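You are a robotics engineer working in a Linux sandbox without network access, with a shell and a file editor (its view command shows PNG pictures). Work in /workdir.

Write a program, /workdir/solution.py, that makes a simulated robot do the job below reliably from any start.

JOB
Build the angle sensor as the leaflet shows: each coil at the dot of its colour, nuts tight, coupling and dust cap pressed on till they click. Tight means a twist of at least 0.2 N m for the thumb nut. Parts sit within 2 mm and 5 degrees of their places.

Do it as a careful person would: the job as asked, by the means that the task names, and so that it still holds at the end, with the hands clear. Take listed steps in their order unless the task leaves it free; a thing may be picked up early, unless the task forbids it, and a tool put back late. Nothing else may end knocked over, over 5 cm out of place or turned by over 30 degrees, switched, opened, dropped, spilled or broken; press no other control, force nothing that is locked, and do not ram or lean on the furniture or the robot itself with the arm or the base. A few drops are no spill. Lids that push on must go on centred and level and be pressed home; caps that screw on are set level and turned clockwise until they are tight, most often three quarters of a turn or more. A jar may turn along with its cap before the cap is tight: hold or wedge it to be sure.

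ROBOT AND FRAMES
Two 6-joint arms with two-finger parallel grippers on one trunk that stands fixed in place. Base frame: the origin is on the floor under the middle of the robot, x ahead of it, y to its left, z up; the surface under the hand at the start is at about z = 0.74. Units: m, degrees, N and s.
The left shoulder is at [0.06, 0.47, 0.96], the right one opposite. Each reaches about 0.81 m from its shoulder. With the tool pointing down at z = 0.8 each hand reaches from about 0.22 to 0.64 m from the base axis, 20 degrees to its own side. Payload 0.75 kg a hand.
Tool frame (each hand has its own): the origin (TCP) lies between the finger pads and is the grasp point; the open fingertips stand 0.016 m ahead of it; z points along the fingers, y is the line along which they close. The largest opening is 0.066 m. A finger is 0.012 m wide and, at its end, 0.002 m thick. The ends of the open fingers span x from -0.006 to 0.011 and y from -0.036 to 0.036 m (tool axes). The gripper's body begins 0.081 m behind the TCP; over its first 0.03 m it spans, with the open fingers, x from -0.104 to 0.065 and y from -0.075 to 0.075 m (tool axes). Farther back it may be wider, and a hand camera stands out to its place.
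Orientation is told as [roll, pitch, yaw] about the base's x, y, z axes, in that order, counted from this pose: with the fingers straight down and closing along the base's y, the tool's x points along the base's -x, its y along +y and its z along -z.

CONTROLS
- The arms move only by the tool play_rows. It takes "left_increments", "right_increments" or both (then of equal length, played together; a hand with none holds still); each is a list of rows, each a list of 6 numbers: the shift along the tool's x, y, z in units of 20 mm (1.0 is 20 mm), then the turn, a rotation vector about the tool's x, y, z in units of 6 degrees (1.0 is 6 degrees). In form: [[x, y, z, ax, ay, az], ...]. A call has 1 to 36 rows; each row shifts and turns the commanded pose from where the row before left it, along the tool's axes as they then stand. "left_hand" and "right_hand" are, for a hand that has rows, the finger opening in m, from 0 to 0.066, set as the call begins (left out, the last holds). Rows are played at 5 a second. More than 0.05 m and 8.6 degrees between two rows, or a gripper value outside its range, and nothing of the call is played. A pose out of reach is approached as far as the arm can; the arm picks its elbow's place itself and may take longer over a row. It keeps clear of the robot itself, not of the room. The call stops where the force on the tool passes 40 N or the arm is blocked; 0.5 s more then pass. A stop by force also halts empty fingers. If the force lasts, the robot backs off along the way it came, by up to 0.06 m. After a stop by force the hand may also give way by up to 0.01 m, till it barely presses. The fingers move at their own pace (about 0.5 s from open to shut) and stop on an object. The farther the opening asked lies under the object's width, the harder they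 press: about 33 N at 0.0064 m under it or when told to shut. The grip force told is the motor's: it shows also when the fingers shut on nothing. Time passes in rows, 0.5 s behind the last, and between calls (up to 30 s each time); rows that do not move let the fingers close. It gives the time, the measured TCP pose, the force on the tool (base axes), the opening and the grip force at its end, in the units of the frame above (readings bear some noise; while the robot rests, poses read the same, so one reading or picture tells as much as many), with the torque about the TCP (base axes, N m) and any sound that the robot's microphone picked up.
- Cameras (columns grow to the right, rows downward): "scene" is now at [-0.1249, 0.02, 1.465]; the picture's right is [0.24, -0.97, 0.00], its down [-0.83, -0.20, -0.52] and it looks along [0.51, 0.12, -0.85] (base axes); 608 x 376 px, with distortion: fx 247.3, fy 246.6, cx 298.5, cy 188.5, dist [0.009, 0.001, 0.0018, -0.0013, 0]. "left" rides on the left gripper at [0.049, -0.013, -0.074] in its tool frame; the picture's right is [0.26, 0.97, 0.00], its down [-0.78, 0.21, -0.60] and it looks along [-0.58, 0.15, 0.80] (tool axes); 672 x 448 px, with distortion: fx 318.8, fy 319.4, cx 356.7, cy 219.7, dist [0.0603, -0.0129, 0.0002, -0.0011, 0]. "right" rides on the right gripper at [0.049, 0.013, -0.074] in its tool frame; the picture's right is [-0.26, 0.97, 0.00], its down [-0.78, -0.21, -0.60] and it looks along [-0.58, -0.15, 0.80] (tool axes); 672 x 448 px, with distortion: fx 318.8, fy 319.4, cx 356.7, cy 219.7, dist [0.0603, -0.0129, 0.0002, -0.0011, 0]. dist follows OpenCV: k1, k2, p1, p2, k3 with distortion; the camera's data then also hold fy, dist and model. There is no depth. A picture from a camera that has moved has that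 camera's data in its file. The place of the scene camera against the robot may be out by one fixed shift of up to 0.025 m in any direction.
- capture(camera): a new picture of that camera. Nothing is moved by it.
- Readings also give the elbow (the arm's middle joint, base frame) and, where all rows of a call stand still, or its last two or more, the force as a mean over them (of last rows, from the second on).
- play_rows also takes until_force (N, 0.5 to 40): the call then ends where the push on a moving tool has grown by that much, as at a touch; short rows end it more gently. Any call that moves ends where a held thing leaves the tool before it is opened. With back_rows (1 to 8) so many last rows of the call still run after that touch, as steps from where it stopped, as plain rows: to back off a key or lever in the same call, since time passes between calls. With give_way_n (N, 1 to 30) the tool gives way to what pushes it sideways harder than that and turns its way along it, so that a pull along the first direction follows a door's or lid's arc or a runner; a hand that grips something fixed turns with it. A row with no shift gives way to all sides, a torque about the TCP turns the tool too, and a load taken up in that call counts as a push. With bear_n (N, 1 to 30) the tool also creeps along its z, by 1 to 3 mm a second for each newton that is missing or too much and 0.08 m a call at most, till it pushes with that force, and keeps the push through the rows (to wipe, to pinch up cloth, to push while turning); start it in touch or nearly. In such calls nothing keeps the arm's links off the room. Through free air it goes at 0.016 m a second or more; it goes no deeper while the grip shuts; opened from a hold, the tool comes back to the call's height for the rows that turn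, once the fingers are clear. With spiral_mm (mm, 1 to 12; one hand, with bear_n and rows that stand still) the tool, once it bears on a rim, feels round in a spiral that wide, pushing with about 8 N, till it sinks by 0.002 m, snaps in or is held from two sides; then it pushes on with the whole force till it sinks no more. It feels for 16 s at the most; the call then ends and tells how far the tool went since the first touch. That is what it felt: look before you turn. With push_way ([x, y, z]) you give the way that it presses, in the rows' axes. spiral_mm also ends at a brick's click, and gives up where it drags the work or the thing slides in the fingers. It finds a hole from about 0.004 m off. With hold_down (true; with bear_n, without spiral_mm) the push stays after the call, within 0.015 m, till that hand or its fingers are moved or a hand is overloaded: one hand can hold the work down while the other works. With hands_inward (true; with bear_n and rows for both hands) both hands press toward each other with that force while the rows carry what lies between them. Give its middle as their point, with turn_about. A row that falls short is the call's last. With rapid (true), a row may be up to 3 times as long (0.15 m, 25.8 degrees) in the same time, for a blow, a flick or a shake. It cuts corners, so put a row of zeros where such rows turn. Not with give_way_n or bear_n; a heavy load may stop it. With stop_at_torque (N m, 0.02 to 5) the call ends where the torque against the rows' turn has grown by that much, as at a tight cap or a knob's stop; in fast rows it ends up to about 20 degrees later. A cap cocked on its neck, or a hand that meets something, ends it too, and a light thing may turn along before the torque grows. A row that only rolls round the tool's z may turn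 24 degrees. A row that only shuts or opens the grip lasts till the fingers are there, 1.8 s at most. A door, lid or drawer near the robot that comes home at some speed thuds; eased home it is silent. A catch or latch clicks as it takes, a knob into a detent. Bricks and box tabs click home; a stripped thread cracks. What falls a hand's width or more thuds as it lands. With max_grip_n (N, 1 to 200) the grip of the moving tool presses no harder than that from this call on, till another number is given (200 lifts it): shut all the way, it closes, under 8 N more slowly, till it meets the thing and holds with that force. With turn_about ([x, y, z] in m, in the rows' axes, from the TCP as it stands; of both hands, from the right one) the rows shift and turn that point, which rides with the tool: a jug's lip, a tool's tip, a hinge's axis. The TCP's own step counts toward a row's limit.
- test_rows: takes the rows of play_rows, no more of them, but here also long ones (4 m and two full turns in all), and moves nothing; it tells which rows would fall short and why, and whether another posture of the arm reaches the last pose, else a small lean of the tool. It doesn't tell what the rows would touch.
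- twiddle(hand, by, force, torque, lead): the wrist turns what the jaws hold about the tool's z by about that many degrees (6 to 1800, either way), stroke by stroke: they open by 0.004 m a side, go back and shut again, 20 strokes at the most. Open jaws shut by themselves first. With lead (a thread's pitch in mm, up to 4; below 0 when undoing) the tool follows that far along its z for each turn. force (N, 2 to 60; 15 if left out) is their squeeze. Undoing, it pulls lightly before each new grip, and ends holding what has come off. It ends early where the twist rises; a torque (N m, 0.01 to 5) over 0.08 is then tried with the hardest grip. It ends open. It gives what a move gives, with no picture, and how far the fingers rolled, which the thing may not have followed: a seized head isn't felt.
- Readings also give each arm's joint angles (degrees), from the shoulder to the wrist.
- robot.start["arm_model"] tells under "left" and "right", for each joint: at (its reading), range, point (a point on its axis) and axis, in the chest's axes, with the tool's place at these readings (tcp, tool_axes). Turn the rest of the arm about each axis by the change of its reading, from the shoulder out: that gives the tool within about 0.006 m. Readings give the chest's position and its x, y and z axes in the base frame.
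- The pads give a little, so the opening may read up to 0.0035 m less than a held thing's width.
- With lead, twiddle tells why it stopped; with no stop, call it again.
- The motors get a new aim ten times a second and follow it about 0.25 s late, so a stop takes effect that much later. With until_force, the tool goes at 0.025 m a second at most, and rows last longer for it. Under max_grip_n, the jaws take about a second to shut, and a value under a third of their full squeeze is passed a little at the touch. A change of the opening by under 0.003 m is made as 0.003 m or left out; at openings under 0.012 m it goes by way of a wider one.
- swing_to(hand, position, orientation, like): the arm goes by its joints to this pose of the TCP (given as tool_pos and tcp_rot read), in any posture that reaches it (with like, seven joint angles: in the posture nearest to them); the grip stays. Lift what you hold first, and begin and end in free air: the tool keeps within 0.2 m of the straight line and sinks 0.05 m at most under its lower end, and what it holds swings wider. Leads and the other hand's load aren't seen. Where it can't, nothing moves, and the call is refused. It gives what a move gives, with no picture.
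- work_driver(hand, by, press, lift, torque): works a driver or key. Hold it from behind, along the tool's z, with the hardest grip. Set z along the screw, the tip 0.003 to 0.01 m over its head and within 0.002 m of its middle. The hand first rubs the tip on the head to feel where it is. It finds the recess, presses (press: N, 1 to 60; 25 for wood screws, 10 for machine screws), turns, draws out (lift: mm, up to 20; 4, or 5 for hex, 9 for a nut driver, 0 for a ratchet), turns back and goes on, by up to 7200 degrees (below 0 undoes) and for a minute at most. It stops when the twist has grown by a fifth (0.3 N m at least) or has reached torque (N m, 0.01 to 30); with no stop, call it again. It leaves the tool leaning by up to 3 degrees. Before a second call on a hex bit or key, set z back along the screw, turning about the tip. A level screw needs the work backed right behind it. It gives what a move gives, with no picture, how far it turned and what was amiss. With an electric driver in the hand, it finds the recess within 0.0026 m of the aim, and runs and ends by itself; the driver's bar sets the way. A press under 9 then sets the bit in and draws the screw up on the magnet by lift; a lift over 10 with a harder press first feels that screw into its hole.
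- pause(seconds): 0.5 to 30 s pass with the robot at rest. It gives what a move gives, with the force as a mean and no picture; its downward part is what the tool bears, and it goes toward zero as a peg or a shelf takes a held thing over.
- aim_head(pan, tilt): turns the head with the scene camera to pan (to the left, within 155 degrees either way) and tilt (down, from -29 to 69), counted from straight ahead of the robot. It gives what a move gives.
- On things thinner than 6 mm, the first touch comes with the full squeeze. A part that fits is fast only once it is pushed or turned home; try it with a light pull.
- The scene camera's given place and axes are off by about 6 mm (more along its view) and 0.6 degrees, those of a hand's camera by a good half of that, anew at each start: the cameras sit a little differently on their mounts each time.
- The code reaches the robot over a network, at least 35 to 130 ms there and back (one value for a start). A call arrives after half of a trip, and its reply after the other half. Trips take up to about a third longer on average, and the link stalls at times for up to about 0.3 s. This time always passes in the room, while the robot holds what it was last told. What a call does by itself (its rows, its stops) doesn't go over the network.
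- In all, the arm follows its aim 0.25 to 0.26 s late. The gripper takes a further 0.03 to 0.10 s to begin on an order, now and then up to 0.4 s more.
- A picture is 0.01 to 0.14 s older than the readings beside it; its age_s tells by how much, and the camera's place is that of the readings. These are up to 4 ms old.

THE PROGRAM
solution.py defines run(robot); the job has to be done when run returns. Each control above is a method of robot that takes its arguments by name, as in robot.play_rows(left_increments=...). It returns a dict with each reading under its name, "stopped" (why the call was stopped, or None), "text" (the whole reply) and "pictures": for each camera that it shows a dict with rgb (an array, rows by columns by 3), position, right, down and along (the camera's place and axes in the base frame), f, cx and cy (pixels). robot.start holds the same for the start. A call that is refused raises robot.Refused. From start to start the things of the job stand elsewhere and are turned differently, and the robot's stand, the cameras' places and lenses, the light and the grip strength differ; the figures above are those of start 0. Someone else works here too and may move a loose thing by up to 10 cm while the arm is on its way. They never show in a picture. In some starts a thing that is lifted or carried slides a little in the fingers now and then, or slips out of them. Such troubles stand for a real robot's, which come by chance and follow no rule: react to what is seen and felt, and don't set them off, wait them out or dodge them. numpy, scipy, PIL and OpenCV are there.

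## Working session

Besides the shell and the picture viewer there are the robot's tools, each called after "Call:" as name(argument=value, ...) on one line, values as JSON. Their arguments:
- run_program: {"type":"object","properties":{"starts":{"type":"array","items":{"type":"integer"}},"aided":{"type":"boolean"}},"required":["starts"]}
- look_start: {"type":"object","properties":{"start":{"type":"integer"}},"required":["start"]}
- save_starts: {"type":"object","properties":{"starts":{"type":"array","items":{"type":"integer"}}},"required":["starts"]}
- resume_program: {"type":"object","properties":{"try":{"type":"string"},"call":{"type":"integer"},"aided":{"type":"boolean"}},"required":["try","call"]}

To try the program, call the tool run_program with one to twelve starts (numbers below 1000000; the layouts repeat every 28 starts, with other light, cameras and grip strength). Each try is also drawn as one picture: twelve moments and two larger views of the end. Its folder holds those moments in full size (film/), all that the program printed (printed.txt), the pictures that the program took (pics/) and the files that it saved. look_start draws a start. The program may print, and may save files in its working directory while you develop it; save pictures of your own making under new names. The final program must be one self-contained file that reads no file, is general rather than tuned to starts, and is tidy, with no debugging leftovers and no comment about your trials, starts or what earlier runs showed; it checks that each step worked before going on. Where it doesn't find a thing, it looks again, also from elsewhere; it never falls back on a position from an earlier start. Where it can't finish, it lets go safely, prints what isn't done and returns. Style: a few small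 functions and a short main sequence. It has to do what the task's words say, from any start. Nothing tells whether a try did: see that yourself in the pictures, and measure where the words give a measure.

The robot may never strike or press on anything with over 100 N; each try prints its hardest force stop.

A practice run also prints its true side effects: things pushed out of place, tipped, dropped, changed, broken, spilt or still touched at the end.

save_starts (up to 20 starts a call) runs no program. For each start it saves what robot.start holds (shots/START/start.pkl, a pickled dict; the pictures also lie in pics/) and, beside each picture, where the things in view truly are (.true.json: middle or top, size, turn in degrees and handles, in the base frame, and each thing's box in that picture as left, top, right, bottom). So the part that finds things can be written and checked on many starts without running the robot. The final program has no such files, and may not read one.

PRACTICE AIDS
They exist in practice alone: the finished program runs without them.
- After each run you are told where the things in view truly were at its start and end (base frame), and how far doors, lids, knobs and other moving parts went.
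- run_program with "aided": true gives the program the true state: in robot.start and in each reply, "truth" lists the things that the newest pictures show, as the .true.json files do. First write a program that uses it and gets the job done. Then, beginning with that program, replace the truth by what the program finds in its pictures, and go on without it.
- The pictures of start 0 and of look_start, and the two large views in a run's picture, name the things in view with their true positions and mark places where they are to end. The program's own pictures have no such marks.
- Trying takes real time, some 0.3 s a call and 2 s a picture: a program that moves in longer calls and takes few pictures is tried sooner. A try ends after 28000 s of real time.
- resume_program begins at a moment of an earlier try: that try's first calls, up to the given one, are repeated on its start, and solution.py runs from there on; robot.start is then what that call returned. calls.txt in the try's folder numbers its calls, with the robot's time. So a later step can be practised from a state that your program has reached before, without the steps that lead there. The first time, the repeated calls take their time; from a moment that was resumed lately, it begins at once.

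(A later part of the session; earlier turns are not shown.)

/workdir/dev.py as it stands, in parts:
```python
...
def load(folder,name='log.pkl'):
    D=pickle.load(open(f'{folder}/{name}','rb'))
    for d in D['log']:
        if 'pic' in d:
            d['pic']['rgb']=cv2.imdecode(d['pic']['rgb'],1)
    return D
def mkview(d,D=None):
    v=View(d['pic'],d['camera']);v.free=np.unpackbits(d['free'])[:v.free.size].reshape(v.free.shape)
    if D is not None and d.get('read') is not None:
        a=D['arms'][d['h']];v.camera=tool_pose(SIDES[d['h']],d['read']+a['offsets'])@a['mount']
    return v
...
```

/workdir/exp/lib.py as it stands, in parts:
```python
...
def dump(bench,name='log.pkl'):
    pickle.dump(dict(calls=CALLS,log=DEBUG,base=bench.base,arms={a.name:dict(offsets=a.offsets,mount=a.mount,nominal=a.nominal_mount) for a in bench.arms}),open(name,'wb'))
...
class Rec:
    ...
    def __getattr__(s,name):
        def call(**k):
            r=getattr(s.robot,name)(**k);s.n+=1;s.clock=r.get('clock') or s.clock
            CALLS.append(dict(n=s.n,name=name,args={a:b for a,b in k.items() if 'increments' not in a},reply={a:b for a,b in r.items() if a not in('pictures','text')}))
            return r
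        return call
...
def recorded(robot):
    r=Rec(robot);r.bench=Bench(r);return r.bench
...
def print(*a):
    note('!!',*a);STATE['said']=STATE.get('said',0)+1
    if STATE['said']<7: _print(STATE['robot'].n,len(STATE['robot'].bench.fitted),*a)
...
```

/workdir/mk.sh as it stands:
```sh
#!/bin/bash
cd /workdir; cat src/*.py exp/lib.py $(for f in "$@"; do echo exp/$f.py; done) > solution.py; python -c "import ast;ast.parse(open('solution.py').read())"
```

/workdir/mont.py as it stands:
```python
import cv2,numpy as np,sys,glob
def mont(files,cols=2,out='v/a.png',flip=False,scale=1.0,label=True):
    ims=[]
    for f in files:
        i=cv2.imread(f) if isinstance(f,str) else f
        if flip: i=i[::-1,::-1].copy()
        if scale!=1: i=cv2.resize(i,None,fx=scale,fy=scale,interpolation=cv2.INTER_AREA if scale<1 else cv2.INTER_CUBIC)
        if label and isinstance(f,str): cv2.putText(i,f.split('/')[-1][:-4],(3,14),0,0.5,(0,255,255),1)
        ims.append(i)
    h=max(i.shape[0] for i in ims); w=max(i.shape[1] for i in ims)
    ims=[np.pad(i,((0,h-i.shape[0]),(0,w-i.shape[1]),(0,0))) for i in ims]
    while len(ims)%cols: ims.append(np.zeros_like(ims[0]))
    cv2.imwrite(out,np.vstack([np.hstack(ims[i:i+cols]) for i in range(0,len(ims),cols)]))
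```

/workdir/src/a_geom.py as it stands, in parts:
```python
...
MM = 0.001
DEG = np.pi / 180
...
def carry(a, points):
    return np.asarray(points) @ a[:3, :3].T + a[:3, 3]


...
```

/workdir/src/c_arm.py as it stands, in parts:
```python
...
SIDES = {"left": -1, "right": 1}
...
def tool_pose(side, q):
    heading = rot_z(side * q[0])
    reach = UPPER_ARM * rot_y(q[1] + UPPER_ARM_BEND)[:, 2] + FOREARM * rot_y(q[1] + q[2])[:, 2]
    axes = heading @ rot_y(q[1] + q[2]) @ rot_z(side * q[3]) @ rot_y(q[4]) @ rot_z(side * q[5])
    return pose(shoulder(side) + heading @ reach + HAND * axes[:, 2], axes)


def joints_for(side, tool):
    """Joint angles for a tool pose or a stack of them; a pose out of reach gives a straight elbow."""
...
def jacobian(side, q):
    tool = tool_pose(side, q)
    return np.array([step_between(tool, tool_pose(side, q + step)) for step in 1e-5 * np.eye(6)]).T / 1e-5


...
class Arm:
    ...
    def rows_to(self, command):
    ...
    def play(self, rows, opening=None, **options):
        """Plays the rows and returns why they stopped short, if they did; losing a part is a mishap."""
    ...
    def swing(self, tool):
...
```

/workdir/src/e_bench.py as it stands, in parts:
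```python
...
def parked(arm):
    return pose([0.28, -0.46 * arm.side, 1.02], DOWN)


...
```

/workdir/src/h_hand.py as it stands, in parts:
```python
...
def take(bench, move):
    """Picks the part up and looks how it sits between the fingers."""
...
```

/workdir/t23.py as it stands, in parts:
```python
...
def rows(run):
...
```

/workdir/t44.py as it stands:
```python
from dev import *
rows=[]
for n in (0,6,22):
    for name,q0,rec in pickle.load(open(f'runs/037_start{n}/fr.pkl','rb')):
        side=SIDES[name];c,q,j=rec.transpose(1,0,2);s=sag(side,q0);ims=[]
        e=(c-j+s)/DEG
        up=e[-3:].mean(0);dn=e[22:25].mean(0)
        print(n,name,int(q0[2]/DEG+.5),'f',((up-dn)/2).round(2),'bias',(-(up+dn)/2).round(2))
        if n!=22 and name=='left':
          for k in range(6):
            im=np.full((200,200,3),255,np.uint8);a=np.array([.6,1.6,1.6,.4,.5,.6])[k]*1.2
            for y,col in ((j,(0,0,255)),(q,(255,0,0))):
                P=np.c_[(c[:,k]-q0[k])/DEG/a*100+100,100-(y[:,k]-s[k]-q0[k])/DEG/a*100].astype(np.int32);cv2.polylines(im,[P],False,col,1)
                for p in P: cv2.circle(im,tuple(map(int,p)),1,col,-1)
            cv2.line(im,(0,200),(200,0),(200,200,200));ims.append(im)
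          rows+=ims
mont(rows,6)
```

```bash
cd /workdir && sed -n 14,60p src/f_survey.py; grep -n "e18" -r exp | head; cat exp/e18.py
```

```text
        clear = arm.lens.shows(pixels[:, None] + [(25, 25), (-25, 25), (0, -25)]).all(1)
        seen.append(clear & (np.linalg.norm(rays, axis=1) < 0.42) & (unit(rays)[:, 2] < -0.68))
    return seen


def survey_poses(bench, points, wanted):
    """Arms and tool poses that between them show each point as often as is wanted."""
    options, covers = [], []
    for arm in bench.arms:
        grid = np.meshgrid(np.arange(-30, 91, 10) * DEG, np.arange(0.25, 0.7, 0.06), [0.95, 1.0], np.array([-15, 0, 15]) * DEG,
                           np.array([-30, 0, 30]) * DEG)
        heading, out, z, tilt, swerve = (g.ravel() for g in grid)
        heading, out = heading * arm.side + bench.chance.uniform(-5, 5) * DEG, out + bench.chance.uniform(-0.02, 0.02)
        places = shoulder(arm.side) * [1, 1, 0] + np.c_[out * np.cos(heading), out * np.sin(heading), z]
        tools = stack(places, tool_axes(heading + swerve, tilt))
        tools = tools[(arm.room(tools) > 2 * DEG) & (places[:, 0] > 0.22) & (places[:, 1] * arm.side < 0.1)]
        tools = tools[bench.clearance(tools, gripper_points(arm.side, OPEN)[::5]) > 0.04]
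        options += [(arm, tool) for tool in tools]
        covers += well_seen(arm, tools, points)
    covers, eyes = np.array(covers, float), np.array([(tool @ arm.mount)[:3, 3] for arm, tool in options])
    wanted, chosen = np.array(wanted, float), []
    while (covers @ wanted).max() > min(4, len(points) / 2):
        best = np.argmax(covers @ wanted)
        chosen.append(options[best])
        wanted = np.maximum(wanted - covers[best], 0)
        covers[np.linalg.norm(eyes - eyes[best], axis=1) < 0.05] = 0
    return sorted(chosen, key=lambda o: (o[0].side, heading_to(o[0], o[1][:3, 3]) * o[0].side))


def survey(bench, points, wanted):
    """Pictures from the hand cameras that show the points."""
    views = []
    for arm, tool in survey_poses(bench, points, wanted):
        bench.make_way(arm)
        bench.travel(arm, tool, opening=OPEN)
        views.append(arm.look())
        log("survey", views[-1], arm)
    return views


def work_top(bench, head_view):
    """The cells of the chart that belong to this table and do not lie under what stands at its back."""
    mat = head_view.colours(CHART.points(TABLE)) == MAT
    _, labels = cv2.connectedComponents(opened(mat, 0.015).astype(np.uint8))
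    near = labels[on_fixture(bench, CHART.points(TABLE), 0.1) & (labels > 0)]
    outline = cv2.convexHull(cv2.findNonZero((labels == np.bincount(near).argmax()).astype(np.uint8)))
    top = cv2.fillConvexPoly(np.zeros(mat.shape, np.uint8), outline, 1)
def run(robot):
    bench=recorded(robot);out=[]
    for arm in bench.arms:
        arm.swing(parked(arm))
        for qd in ([0,48,38,10,75,20],[0,25,75,10,75,20],[0,-5,115,10,65,20]):
            q0=np.array(qd)*DEG;c=tool_pose(arm.side,q0)
            arm.play(arm.rows_to(c));rec=[]
            amp=np.array([.6,1.6,1.6,.4,.5,.6])*DEG
            for s in list(np.arange(0,1.01,.125))+list(np.arange(.875,-1.01,-.125))+list(np.arange(-.875,1.01,.125)):
                arm.play(arm.rows_to(tool_pose(arm.side,q0+s*amp)));r=CALLS[-1]['reply']
                rec.append((joints_for(arm.side,arm.command),joints_for(arm.side,arm.reading),np.delete(r[arm.name+'_joint angles'],2)*DEG))
            out.append((arm.name,q0,np.array(rec)))
    pickle.dump(out,open('fr.pkl','wb'))
```

```bash
cd /workdir && python - <<'E'
import re
s=open('exp/lib.py').read()
s=s.replace("""            CALLS.append(dict(n=s.n,name=name,args={a:b for a,b in k.items() if 'increments' not in a},reply={a:b for a,b in r.items() if a not in('pictures','text')}))
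""","""            CALLS.append(dict(n=s.n,name=name,args={a:b for a,b in k.items() if 'increments' not in a},reply={a:b for a,b in r.items() if a not in('pictures','text')},
                arms={a.name:dict(command=a.command,goal=a.goal-a.offsets,way=a.way.copy(),bias=a.bias.copy(),rows=len(k[a.name+'_increments'])) for a in (s.bench.arms if s.bench else []) if a.name+'_increments' in k}))
            for t in r.get('truth') or []:
                if 'housing' in t['name']: STATE['housing']=np.array(t['centre'])-[0,0,.025]
""")
open('exp/lib.py','w').write(s)
s=open('dev.py').read()
s=s.replace("v.free=np.unpackbits(d['free'])[:v.free.size].reshape(v.free.shape)","v.free=cv2.imdecode(d['free'],0) if d['free'][1]==80 and d['free'][2]==78 else np.unpackbits(d['free'])[:v.free.size].reshape(v.free.shape)")
open('dev.py','w').write(s)
E
cat > exp/e19.py <<'E'
def run(robot):
    bench=recorded(robot);out=[]
    for arm in bench.arms:
        arm.swing(parked(arm))
        for qd in ([0,52,36,10,50,20],[0,25,75,10,75,20]):
            q0=np.array(qd)*DEG;c=tool_pose(arm.side,q0)
            arm.play(arm.rows_to(c))
            for j,amp in ((1,1.6),(2,1.2),(4,.6)):
              rec=[]
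              for s in list(np.arange(0,1.01,.25))+list(np.arange(.875,-1.01,-.125))+list(np.arange(-.875,1.01,.125))+[.5,0,-.2,0]:
                arm.play(arm.rows_to(tool_pose(arm.side,q0+s*amp*DEG*np.eye(6)[j])));r=CALLS[-1]['reply']
                rec.append((joints_for(arm.side,arm.command),joints_for(arm.side,arm.reading),np.delete(r[arm.name+'_joint angles'],2)*DEG,np.r_[r[arm.name+'_ft_force'],r[arm.name+'_wrist_torque']]))
              out.append((arm.name,q0,j,np.array(rec)))
    pickle.dump(out,open('fr.pkl','wb'))
E
./mk.sh e19; python t44.py
```

```text
0 left 38 f [ 0.27  1.06 -0.26 -0.01  0.35  0.16] bias [-0.05 -0.02 -0.13  0.14  0.02 -0.2 ]
0 left 75 f [0.18 0.81 0.27 0.04 0.12 0.13] bias [-0.01  0.01 -0.09  0.04  0.14 -0.1 ]
0 left 115 f [0.21 0.45 0.35 0.08 0.03 0.04] bias [-0.07  0.08 -0.07  0.05  0.1  -0.07]
0 right 38 f [ 0.25  1.   -0.11  0.04  0.23  0.35] bias [-0.02  0.11 -0.08  0.02  0.13 -0.01]
0 right 75 f [0.29 0.76 0.28 0.01 0.22 0.29] bias [-0.01  0.05 -0.1  -0.02  0.04 -0.05]
0 right 115 f [ 0.18  0.38  0.52 -0.04  0.15  0.23] bias [ 0.08  0.07 -0.06  0.02  0.05 -0.11]
6 left 38 f [ 0.2   0.84 -0.09  0.07  0.38  0.06] bias [-0.05  0.1  -0.38  0.09  0.31 -0.03]
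6 left 75 f [0.16 0.7  0.31 0.01 0.08 0.08] bias [-0.   -0.07  0.16  0.14 -0.05 -0.15]
6 left 115 f [ 0.09  0.55  0.35 -0.02  0.19  0.08] bias [ 0.03  0.06 -0.1  -0.04  0.06 -0.05]
6 right 38 f [ 0.25  0.88 -0.12  0.07  0.14  0.14] bias [ 0.04 -0.27  0.36 -0.01 -0.21 -0.05]
6 right 75 f [ 0.25  0.65  0.47 -0.03 -0.08  0.24] bias [-0.01 -0.02 -0.12  0.11  0.17  0.01]
6 right 115 f [ 0.24  0.53  0.36 -0.02  0.17  0.17] bias [-0.   -0.   -0.01  0.02  0.1  -0.1 ]
22 left 38 f [ 0.27  0.91 -0.15  0.01  0.2   0.35] bias [-0.05  0.03 -0.06  0.16  0.09 -0.26]
22 left 75 f [0.18 0.67 0.38 0.06 0.15 0.14] bias [-0.01 -0.04  0.12  0.07 -0.02 -0.22]
22 left 115 f [0.15 0.51 0.34 0.07 0.12 0.07] bias [ 0.01 -0.09 -0.02  0.04  0.09 -0.  ]
22 right 38 f [ 0.24  0.96 -0.01  0.19  0.24  0.14] bias [-0.01  0.08 -0.29  0.08  0.11 -0.03]
22 right 75 f [0.3  0.78 0.41 0.08 0.08 0.24] bias [ 0.01  0.08 -0.07  0.06  0.14 -0.06]
22 right 115 f [ 0.24  0.55  0.42 -0.02  0.17  0.14] bias [ 0.12 -0.01 -0.08  0.05  0.12  0.1 ]
```

Call:
run_program(starts=[0,6])

```text
start 0: the program ran to its end; ended at 390 s after 498 calls; force stops 0; side effects: none; picture: runs/038_start0/film.png
truly, at the start (base frame, m): coil middle [0.328, 0.26, 0.759], turned 67.0 degrees; coil middle [0.262, 0.366, 0.753], turned -124.0 degrees; coil middle [0.266, 0.177, 0.759], turned -90.0 degrees; coil middle [0.418, 0.148, 0.753], turned 80.0 degrees; coil middle [0.247, 0.225, 0.753], turned 107.0 degrees; coil middle [0.317, 0.411, 0.753], turned -1.0 degrees; ball bearing middle [0.517, -0.137, 0.745], turned -89.0 degrees; ball bearing middle [0.573, -0.11, 0.745], turned 113.0 degrees; magnet shaft middle [0.578, 0.025, 0.779], turned -77.0 degrees; spacer middle [0.544, 0.114, 0.759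], turned -112.0 degrees; spacer middle [0.472, -0.169, 0.759], turned 136.0 degrees; spacer middle [0.612, 0.326, 0.759], turned 155.0 degrees; round circuit board middle [0.302, -0.296, 0.763], turned -155.0 degrees; end plate middle [0.491, -0.318, 0.751], turned 96.0 degrees; thumb nut middle [0.273, 0.082, 0.747], turned -62.0 degrees; thumb nut middle [0.241, 0.006, 0.747], turned -85.0 degrees
truly, at the end (base frame, m): coil middle [0.328, 0.26, 0.759], turned 67.0 degrees; coil middle [0.262, 0.366, 0.753], turned -124.0 degrees; coil middle [0.266, 0.177, 0.759], turned -90.0 degrees; coil middle [0.418, 0.148, 0.753], turned 80.0 degrees; coil middle [0.247, 0.225, 0.753], turned 107.0 degrees; coil middle [0.317, 0.411, 0.753], turned -1.0 degrees; ball bearing middle [0.517, -0.137, 0.745], turned -89.0 degrees; ball bearing middle [0.573, -0.11, 0.745], turned 113.0 degrees; magnet shaft middle [0.578, 0.025, 0.779], turned -77.0 degrees; spacer middle [0.544, 0.114, 0.759], turned -112.0 degrees; spacer middle [0.472, -0.169, 0.759], turned 136.0 degrees; spacer middle [0.612, 0.326, 0.759], turned 155.0 degrees; round circuit board middle [0.302, -0.296, 0.763], turned -155.0 degrees; end plate middle [0.491, -0.318, 0.751], turned 96.0 degrees; thumb nut middle [0.273, 0.082, 0.747], turned -62.0 degrees; thumb nut middle [0.241, 0.006, 0.747], turned -85.0 degrees

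start 6: the program ran to its end; ended at 390 s after 498 calls; force stops 0; side effects: none; picture: runs/038_start6/film.png
truly, at the start (base frame, m): coil middle [0.528, 0.26, 0.753], turned 57.0 degrees; coil middle [0.462, 0.484, 0.753], turned 149.0 degrees; coil middle [0.409, 0.299, 0.759], turned -87.0 degrees; coil middle [0.43, 0.231, 0.752], turned 0.0 degrees; coil middle [0.38, 0.381, 0.759], turned 11.0 degrees; coil middle [0.431, 0.388, 0.759], turned -30.0 degrees; ball bearing middle [0.337, 0.156, 0.745], turned 87.0 degrees; ball bearing middle [0.395, 0.021, 0.745], turned 114.0 degrees; magnet shaft middle [0.569, 0.277, 0.759], turned -172.0 degrees; spacer middle [0.375, 0.503, 0.759], turned -112.0 degrees; spacer middle [0.525, 0.429, 0.759], turned -147.0 degrees; spacer middle [0.411, 0.19, 0.759], turned -159.0 degrees; round circuit board middle [0.38, -0.185, 0.763], turned -88.0 degrees; end plate middle [0.616, -0.218, 0.751], turned 7.0 degrees; thumb nut middle [0.323, 0.237, 0.747], turned -53.0 degrees; thumb nut middle [0.417, -0.045, 0.747], turned -65.0 degrees
truly, at the end (base frame, m): coil middle [0.528, 0.26, 0.753], turned 57.0 degrees; coil middle [0.462, 0.484, 0.753], turned 149.0 degrees; coil middle [0.409, 0.299, 0.759], turned -87.0 degrees; coil middle [0.43, 0.231, 0.752], turned 0.0 degrees; coil middle [0.38, 0.381, 0.759], turned 11.0 degrees; coil middle [0.431, 0.388, 0.759], turned -30.0 degrees; ball bearing middle [0.337, 0.156, 0.745], turned 87.0 degrees; ball bearing middle [0.395, 0.021, 0.745], turned 114.0 degrees; magnet shaft middle [0.569, 0.277, 0.759], turned -172.0 degrees; spacer middle [0.375, 0.503, 0.759], turned -112.0 degrees; spacer middle [0.525, 0.429, 0.759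], turned -147.0 degrees; spacer middle [0.411, 0.19, 0.759], turned -159.0 degrees; round circuit board middle [0.38, -0.185, 0.763], turned -88.0 degrees; end plate middle [0.616, -0.218, 0.751], turned 7.0 degrees; thumb nut middle [0.323, 0.237, 0.747], turned -53.0 degrees; thumb nut middle [0.417, -0.045, 0.747], turned -65.0 degrees
```

```bash
cd /workdir && cat > t45.py <<'E'
from dev import *
R=pickle.load(open('runs/038_start0/fr.pkl','rb'))
for name,q0,j,rec in R[:3]:
    c,q,jj,F=rec.transpose(1,0,2);side=SIDES[name];J=jacobian(side,q0)
    print(name,(q0/DEG),j)
    for k in range(0,len(c),2):
        print(((c[k]-q0)/DEG)[[1,2,4]],'read',((q[k]-q0)/DEG)[[1,2,4]],'j',((jj[k]-q0)/DEG)[[1,2,4]],'tau',(J.T@F[k])[[1,2,4]])
E
python t45.py
```

```text
left [ 0. 52. 36. 10. 50. 20.] 1
[-0.06  0.12 -0.09] read [ 0.28  2.08 -0.62] j [ 0.4  1.9 -0.4] tau [1.05 2.89 2.62]
[ 0.79 -0.01 -0.  ] read [ 1.12  1.77 -0.45] j [ 1.1  1.8 -0.4] tau [1.09 2.62 2.3 ]
[1.59 0.   0.01] read [ 1.93  1.11 -0.37] j [ 1.9  1.1 -0.3] tau [-1.93 -1.69 -0.83]
[ 1.19  0.   -0.  ] read [2.01 0.97 0.03] j [1.9 1.1 0. ] tau [-0.28  0.49  0.62]
[ 0.75  0.09 -0.06] read [1.97 0.71 0.4 ] j [1.9 0.8 0.4] tau [0.63 1.28 1.08]
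[ 0.36  0.09 -0.07] read [ 1.99  1.25 -0.37] j [ 1.9  1.3 -0.3] tau [ 0.54 -0.99 -1.39]
[-0.02  0.03 -0.05] read [1.91 0.54 0.69] j [1.9 0.5 0.8] tau [1.31 1.6  1.09]
[-0.35 -0.12  0.09] read [1.96 0.02 0.69] j [1.9 0.  0.7] tau [ 0.66 -1.12 -1.48]
[-0.78 -0.03  0.03] read [ 1.31  0.79 -0.09] j [1.3 0.8 0. ] tau [ 0.15 -2.3  -2.55]
[-1.18 -0.03  0.02] read [1.09 1.07 0.07] j [1.2 0.8 0.3] tau [ 2.18  0.78 -0.22]
[-1.55 -0.09  0.05] read [1.02 0.66 0.55] j [1.1 0.6 0.6] tau [2.77 1.63 0.42]
[-1.17 -0.05  0.03] read [1.05 0.48 0.01] j [1.1 0.4 0.1] tau [-0.47 -2.58 -2.53]
[-0.77 -0.06  0.04] read [1.01 0.52 0.13] j [1.1 0.4 0.2] tau [ 1.55  0.17 -0.53]
[-0.39 -0.02  0.03] read [1.05 0.16 0.55] j [1.1 0.1 0.6] tau [-0.15 -0.38 -0.3 ]
[ 0.01 -0.02 -0.02] read [ 1.02  0.47 -0.09] j [1.1 0.4 0. ] tau [-1.55 -1.86 -1.23]
[ 0.39  0.02 -0.03] read [1.04 0.63 0.21] j [1.1 0.6 0.3] tau [-0.04  1.01  1.17]
[ 0.8   0.   -0.02] read [ 1.08  1.39 -0.51] j [ 1.1  1.4 -0.4] tau [-2.54 -2.22 -1.14]
[ 1.18  0.04 -0.03] read [ 1.46  1.44 -0.21] j [ 1.5  1.4 -0.2] tau [0.02 1.59 1.69]
[ 1.56  0.09 -0.05] read [ 1.88  1.46 -0.27] j [ 1.9  1.4 -0.2] tau [-0.01  1.31  1.41]
[-0.05  0.11 -0.08] read [ 2.01  0.97 -0.21] j [ 2.   0.9 -0.1] tau [-0.27 -2.59 -2.67]
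[-0.04  0.1  -0.08] read [ 2.08  0.94 -0.29] j [ 2.   1.  -0.3] tau [-0.02 -2.52 -2.67]
left [ 0. 52. 36. 10. 50. 20.] 2
[-0.04  0.1  -0.08] read [2.03 1.   0.17] j [2.  1.  0.2] tau [2.26 1.47 0.45]
[-0.04  0.69 -0.08] read [ 2.06  1.22 -0.02] j [ 2.   1.4 -0.1] tau [ 0.21 -1.51 -1.75]
[-0.03  1.28 -0.06] read [2.   1.55 0.31] j [2.  1.5 0.3] tau [ 1.4   0.43 -0.22]
[0.03 0.84 0.05] read [2.   1.26 0.64] j [2.  1.2 0.7] tau [1.78 2.09 1.39]
[-0.03  0.67 -0.07] read [2.06 0.87 0.11] j [2.  1.  0.1] tau [ 0.09 -2.   -2.17]
[0.  0.3 0. ] read [1.89 0.91 0.63] j [2.  0.7 0.8] tau [2.29 2.21 1.28]
[-0.03  0.07 -0.06] read [2.02 0.45 0.43] j [2.  0.4 0.5] tau [ 1.01  0.13 -0.31]
[ 0.03 -0.37  0.04] read [1.95 0.26 0.26] j [2.  0.1 0.4] tau [-0.02 -1.06 -1.1 ]
[ 0.   -0.61  0.04] read [1.97 0.21 0.16] j [2.  0.1 0.2] tau [ 0.43 -1.   -1.28]
[-0.06 -0.77 -0.08] read [ 1.98 -0.1  -0.1 ] j [ 2.  -0.2  0.1] tau [ 1.53  0.29 -0.45]
[ 0.   -1.22  0.03] read [ 1.96 -1.08  1.01] j [ 2.  -1.2  1.2] tau [2.1  2.45 1.63]
[-0.06 -0.78 -0.08] read [ 2.01 -0.98  0.48] j [ 2.  -1.   0.5] tau [-0.92 -2.45 -2.18]
[ 0.01 -0.62  0.04] read [ 2.03 -0.28  0.11] j [ 2.  -0.2  0.1] tau [ 0.48 -1.2  -1.53]
[ 0.04 -0.39  0.05] read [2.06 0.44 0.11] j [2.  0.6 0. ] tau [ 1.28 -0.15 -0.73]
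[-0.02  0.05 -0.06] read [2.04 0.47 0.26] j [2.  0.6 0.2] tau [0.91 0.59 0.21]
[0.02 0.27 0.01] read [ 2.01  1.16 -0.07] j [2.  1.1 0. ] tau [ 0.93  0.26 -0.2 ]
[-0.01  0.65 -0.06] read [2.02 1.12 0.01] j [2.  1.1 0. ] tau [-0.52 -2.47 -2.38]
[0.02 0.87 0.03] read [ 2.01  1.98 -0.33] j [ 2.   2.  -0.3] tau [ 1.32 -0.96 -1.7 ]
[-0.01  1.24 -0.04] read [ 1.96  2.19 -0.39] j [ 2.   2.1 -0.3] tau [ 0.48 -1.49 -1.88]
[ 0.01  0.   -0.04] read [2.04 0.66 0.55] j [2.  0.8 0.5] tau [2.12 1.92 1.07]
[ 0.01 -0.   -0.04] read [ 2.    0.65 -0.06] j [2.  0.6 0. ] tau [ 0.02 -1.32 -1.43]
left [ 0. 52. 36. 10. 50. 20.] 4
[ 0.01 -0.   -0.04] read [2.06 0.52 0.07] j [2.  0.6 0. ] tau [ 0.   -1.55 -1.7 ]
[ 0.05 -0.1   0.34] read [ 1.98  0.67 -0.12] j [2.  0.6 0. ] tau [ 0.08 -1.97 -2.15]
[ 0.04 -0.08  0.63] read [1.97 0.05 0.92] j [2. 0. 1.] tau [-0.67 -2.11 -1.89]
[ 0.06 -0.12  0.54] read [1.97 0.05 0.92] j [2. 0. 1.] tau [-0.18 -1.76 -1.8 ]
[ 0.05 -0.1   0.34] read [1.97 0.05 0.92] j [2. 0. 1.] tau [-0.17 -1.74 -1.75]
[ 0.02 -0.03  0.17] read [1.93 0.65 0.21] j [2.  0.5 0.4] tau [ 0.18 -1.57 -1.77]
[ 0.01 -0.   -0.03] read [2.05 0.26 0.69] j [2.  0.3 0.7] tau [1.65 2.19 1.56]
[ 0.    0.01 -0.18] read [2.03 0.29 0.48] j [2.  0.3 0.5] tau [ 0.18 -0.43 -0.51]
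[-0.    0.03 -0.32] read [ 1.94  0.87 -0.46] j [ 2.   0.7 -0.3] tau [ 0.95 -0.77 -1.29]
[-0.01  0.05 -0.52] read [ 1.94  0.87 -0.46] j [ 2.   0.7 -0.3] tau [-0.25 -1.57 -1.59]
[ 0.01  0.   -0.61] read [2.01 0.33 0.11] j [2.  0.3 0.2] tau [1.86 2.23 1.5 ]
[-0.01  0.05 -0.52] read [2.01 0.3  0.15] j [2.  0.3 0.1] tau [ 0.36 -0.23 -0.36]
[-0.    0.03 -0.32] read [2.01 0.3  0.15] j [2.  0.3 0.1] tau [-0.11 -0.6  -0.53]
[ 0.01  0.01 -0.18] read [ 1.99  0.86 -0.5 ] j [ 2.   0.8 -0.4] tau [-0.1  -2.5  -2.62]
[ 0.01 -0.   -0.03] read [ 2.03  0.76 -0.44] j [ 2.   0.8 -0.4] tau [ 0.06 -2.25 -2.41]
[ 0.02 -0.03  0.17] read [1.93 0.59 0.64] j [2.  0.4 0.8] tau [2.12 1.87 0.97]
[ 0.05 -0.1   0.34] read [1.93 0.59 0.64] j [2.  0.4 0.8] tau [1.29 1.27 0.76]
[ 0.06 -0.13  0.54] read [1.94 0.55 0.56] j [2.  0.4 0.7] tau [ 0.25 -0.87 -1.01]
[ 0.05 -0.08  0.63] read [2.07 0.83 0.26] j [2.  1.  0.2] tau [ 0.66 -1.45 -1.9 ]
[ 0.01 -0.01 -0.03] read [1.95 0.25 0.9 ] j [2.  0.2 0.9] tau [1.83 2.14 1.4 ]
[ 0.01 -0.01 -0.03] read [2.06 0.03 0.4 ] j [2.  0.2 0.3] tau [-0.56 -2.47 -2.39]
```

```bash
cd /workdir && cat > exp/e20.py <<'E'
def run(robot):
    bench=recorded(robot);out=[]
    for arm in bench.arms: arm.swing(parked(arm))
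    arm=bench.arms[0]
    for q3 in (32,38,45,55,70,90):
      for q5 in (20,35,50,70,90,110)[::1 if q3 in (32,45,70) else -1]:
        for q4 in (0,50):
            q0=np.array([-20,0,q3,q4,q5,10])*DEG
            for q2 in range(66,-40,-2):
                q0[1]=q2*DEG
                if tool_pose(arm.side,q0)[2,3]>0.90: break
            qa=joints_for(arm.side,arm.command);rows=[]
            for t in np.linspace(0,1,12)[1:]: rows+=arm.rows_to(tool_pose(arm.side,qa+t*(q0-qa)))
            arm.play(rows[:36]);rec=[]
            for k in range(7):
                r=bench.robot.pause(seconds=0.5+0.013*k) if k else CALLS[-1]['reply'];arm.take(r)
                rec.append((joints_for(arm.side,arm.command),joints_for(arm.side,arm.reading),np.delete(r[arm.name+'_joint angles'],2)*DEG,np.r_[r[arm.name+'_ft_force'],r[arm.name+'_wrist_torque']]))
            out.append((arm.name,q0,np.array(rec)))
    pickle.dump(out,open('fr.pkl','wb'))
E
./mk.sh e20
```

```text
(no output)
```

Call:
run_program(starts=[0])

```text
start 0: the program ran to its end; ended at 680 s after 506 calls; force stops 0; side effects: none; picture: runs/039_start0/film.png
truly, at the start (base frame, m): coil middle [0.328, 0.26, 0.759], turned 67.0 degrees; coil middle [0.262, 0.366, 0.753], turned -124.0 degrees; coil middle [0.266, 0.177, 0.759], turned -90.0 degrees; coil middle [0.418, 0.148, 0.753], turned 80.0 degrees; coil middle [0.247, 0.225, 0.753], turned 107.0 degrees; coil middle [0.317, 0.411, 0.753], turned -1.0 degrees; ball bearing middle [0.517, -0.137, 0.745], turned -89.0 degrees; ball bearing middle [0.573, -0.11, 0.745], turned 113.0 degrees; magnet shaft middle [0.578, 0.025, 0.779], turned -77.0 degrees; spacer middle [0.544, 0.114, 0.759], turned -112.0 degrees; spacer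 middle [0.472, -0.169, 0.759], turned 136.0 degrees; spacer middle [0.612, 0.326, 0.759], turned 155.0 degrees; round circuit board middle [0.302, -0.296, 0.763], turned -155.0 degrees; end plate middle [0.491, -0.318, 0.751], turned 96.0 degrees; thumb nut middle [0.273, 0.082, 0.747], turned -62.0 degrees; thumb nut middle [0.241, 0.006, 0.747], turned -85.0 degrees
truly, at the end (base frame, m): coil middle [0.328, 0.26, 0.759], turned 67.0 degrees; coil middle [0.262, 0.366, 0.753], turned -124.0 degrees; coil middle [0.266, 0.177, 0.759], turned -90.0 degrees; coil middle [0.418, 0.148, 0.753], turned 80.0 degrees; coil middle [0.247, 0.225, 0.753], turned 107.0 degrees; coil middle [0.317, 0.411, 0.753], turned -1.0 degrees; ball bearing middle [0.517, -0.137, 0.745], turned -89.0 degrees; ball bearing middle [0.573, -0.11, 0.745], turned 113.0 degrees; magnet shaft middle [0.578, 0.025, 0.779], turned -77.0 degrees; spacer middle [0.544, 0.114, 0.759], turned -112.0 degrees; spacer middle [0.472, -0.169, 0.759], turned 136.0 degrees; spacer middle [0.612, 0.326, 0.759], turned 155.0 degrees; round circuit board middle [0.302, -0.296, 0.763], turned -155.0 degrees; end plate middle [0.491, -0.318, 0.751], turned 96.0 degrees; thumb nut middle [0.273, 0.082, 0.747], turned -62.0 degrees; thumb nut middle [0.241, 0.006, 0.747], turned -85.0 degrees
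```

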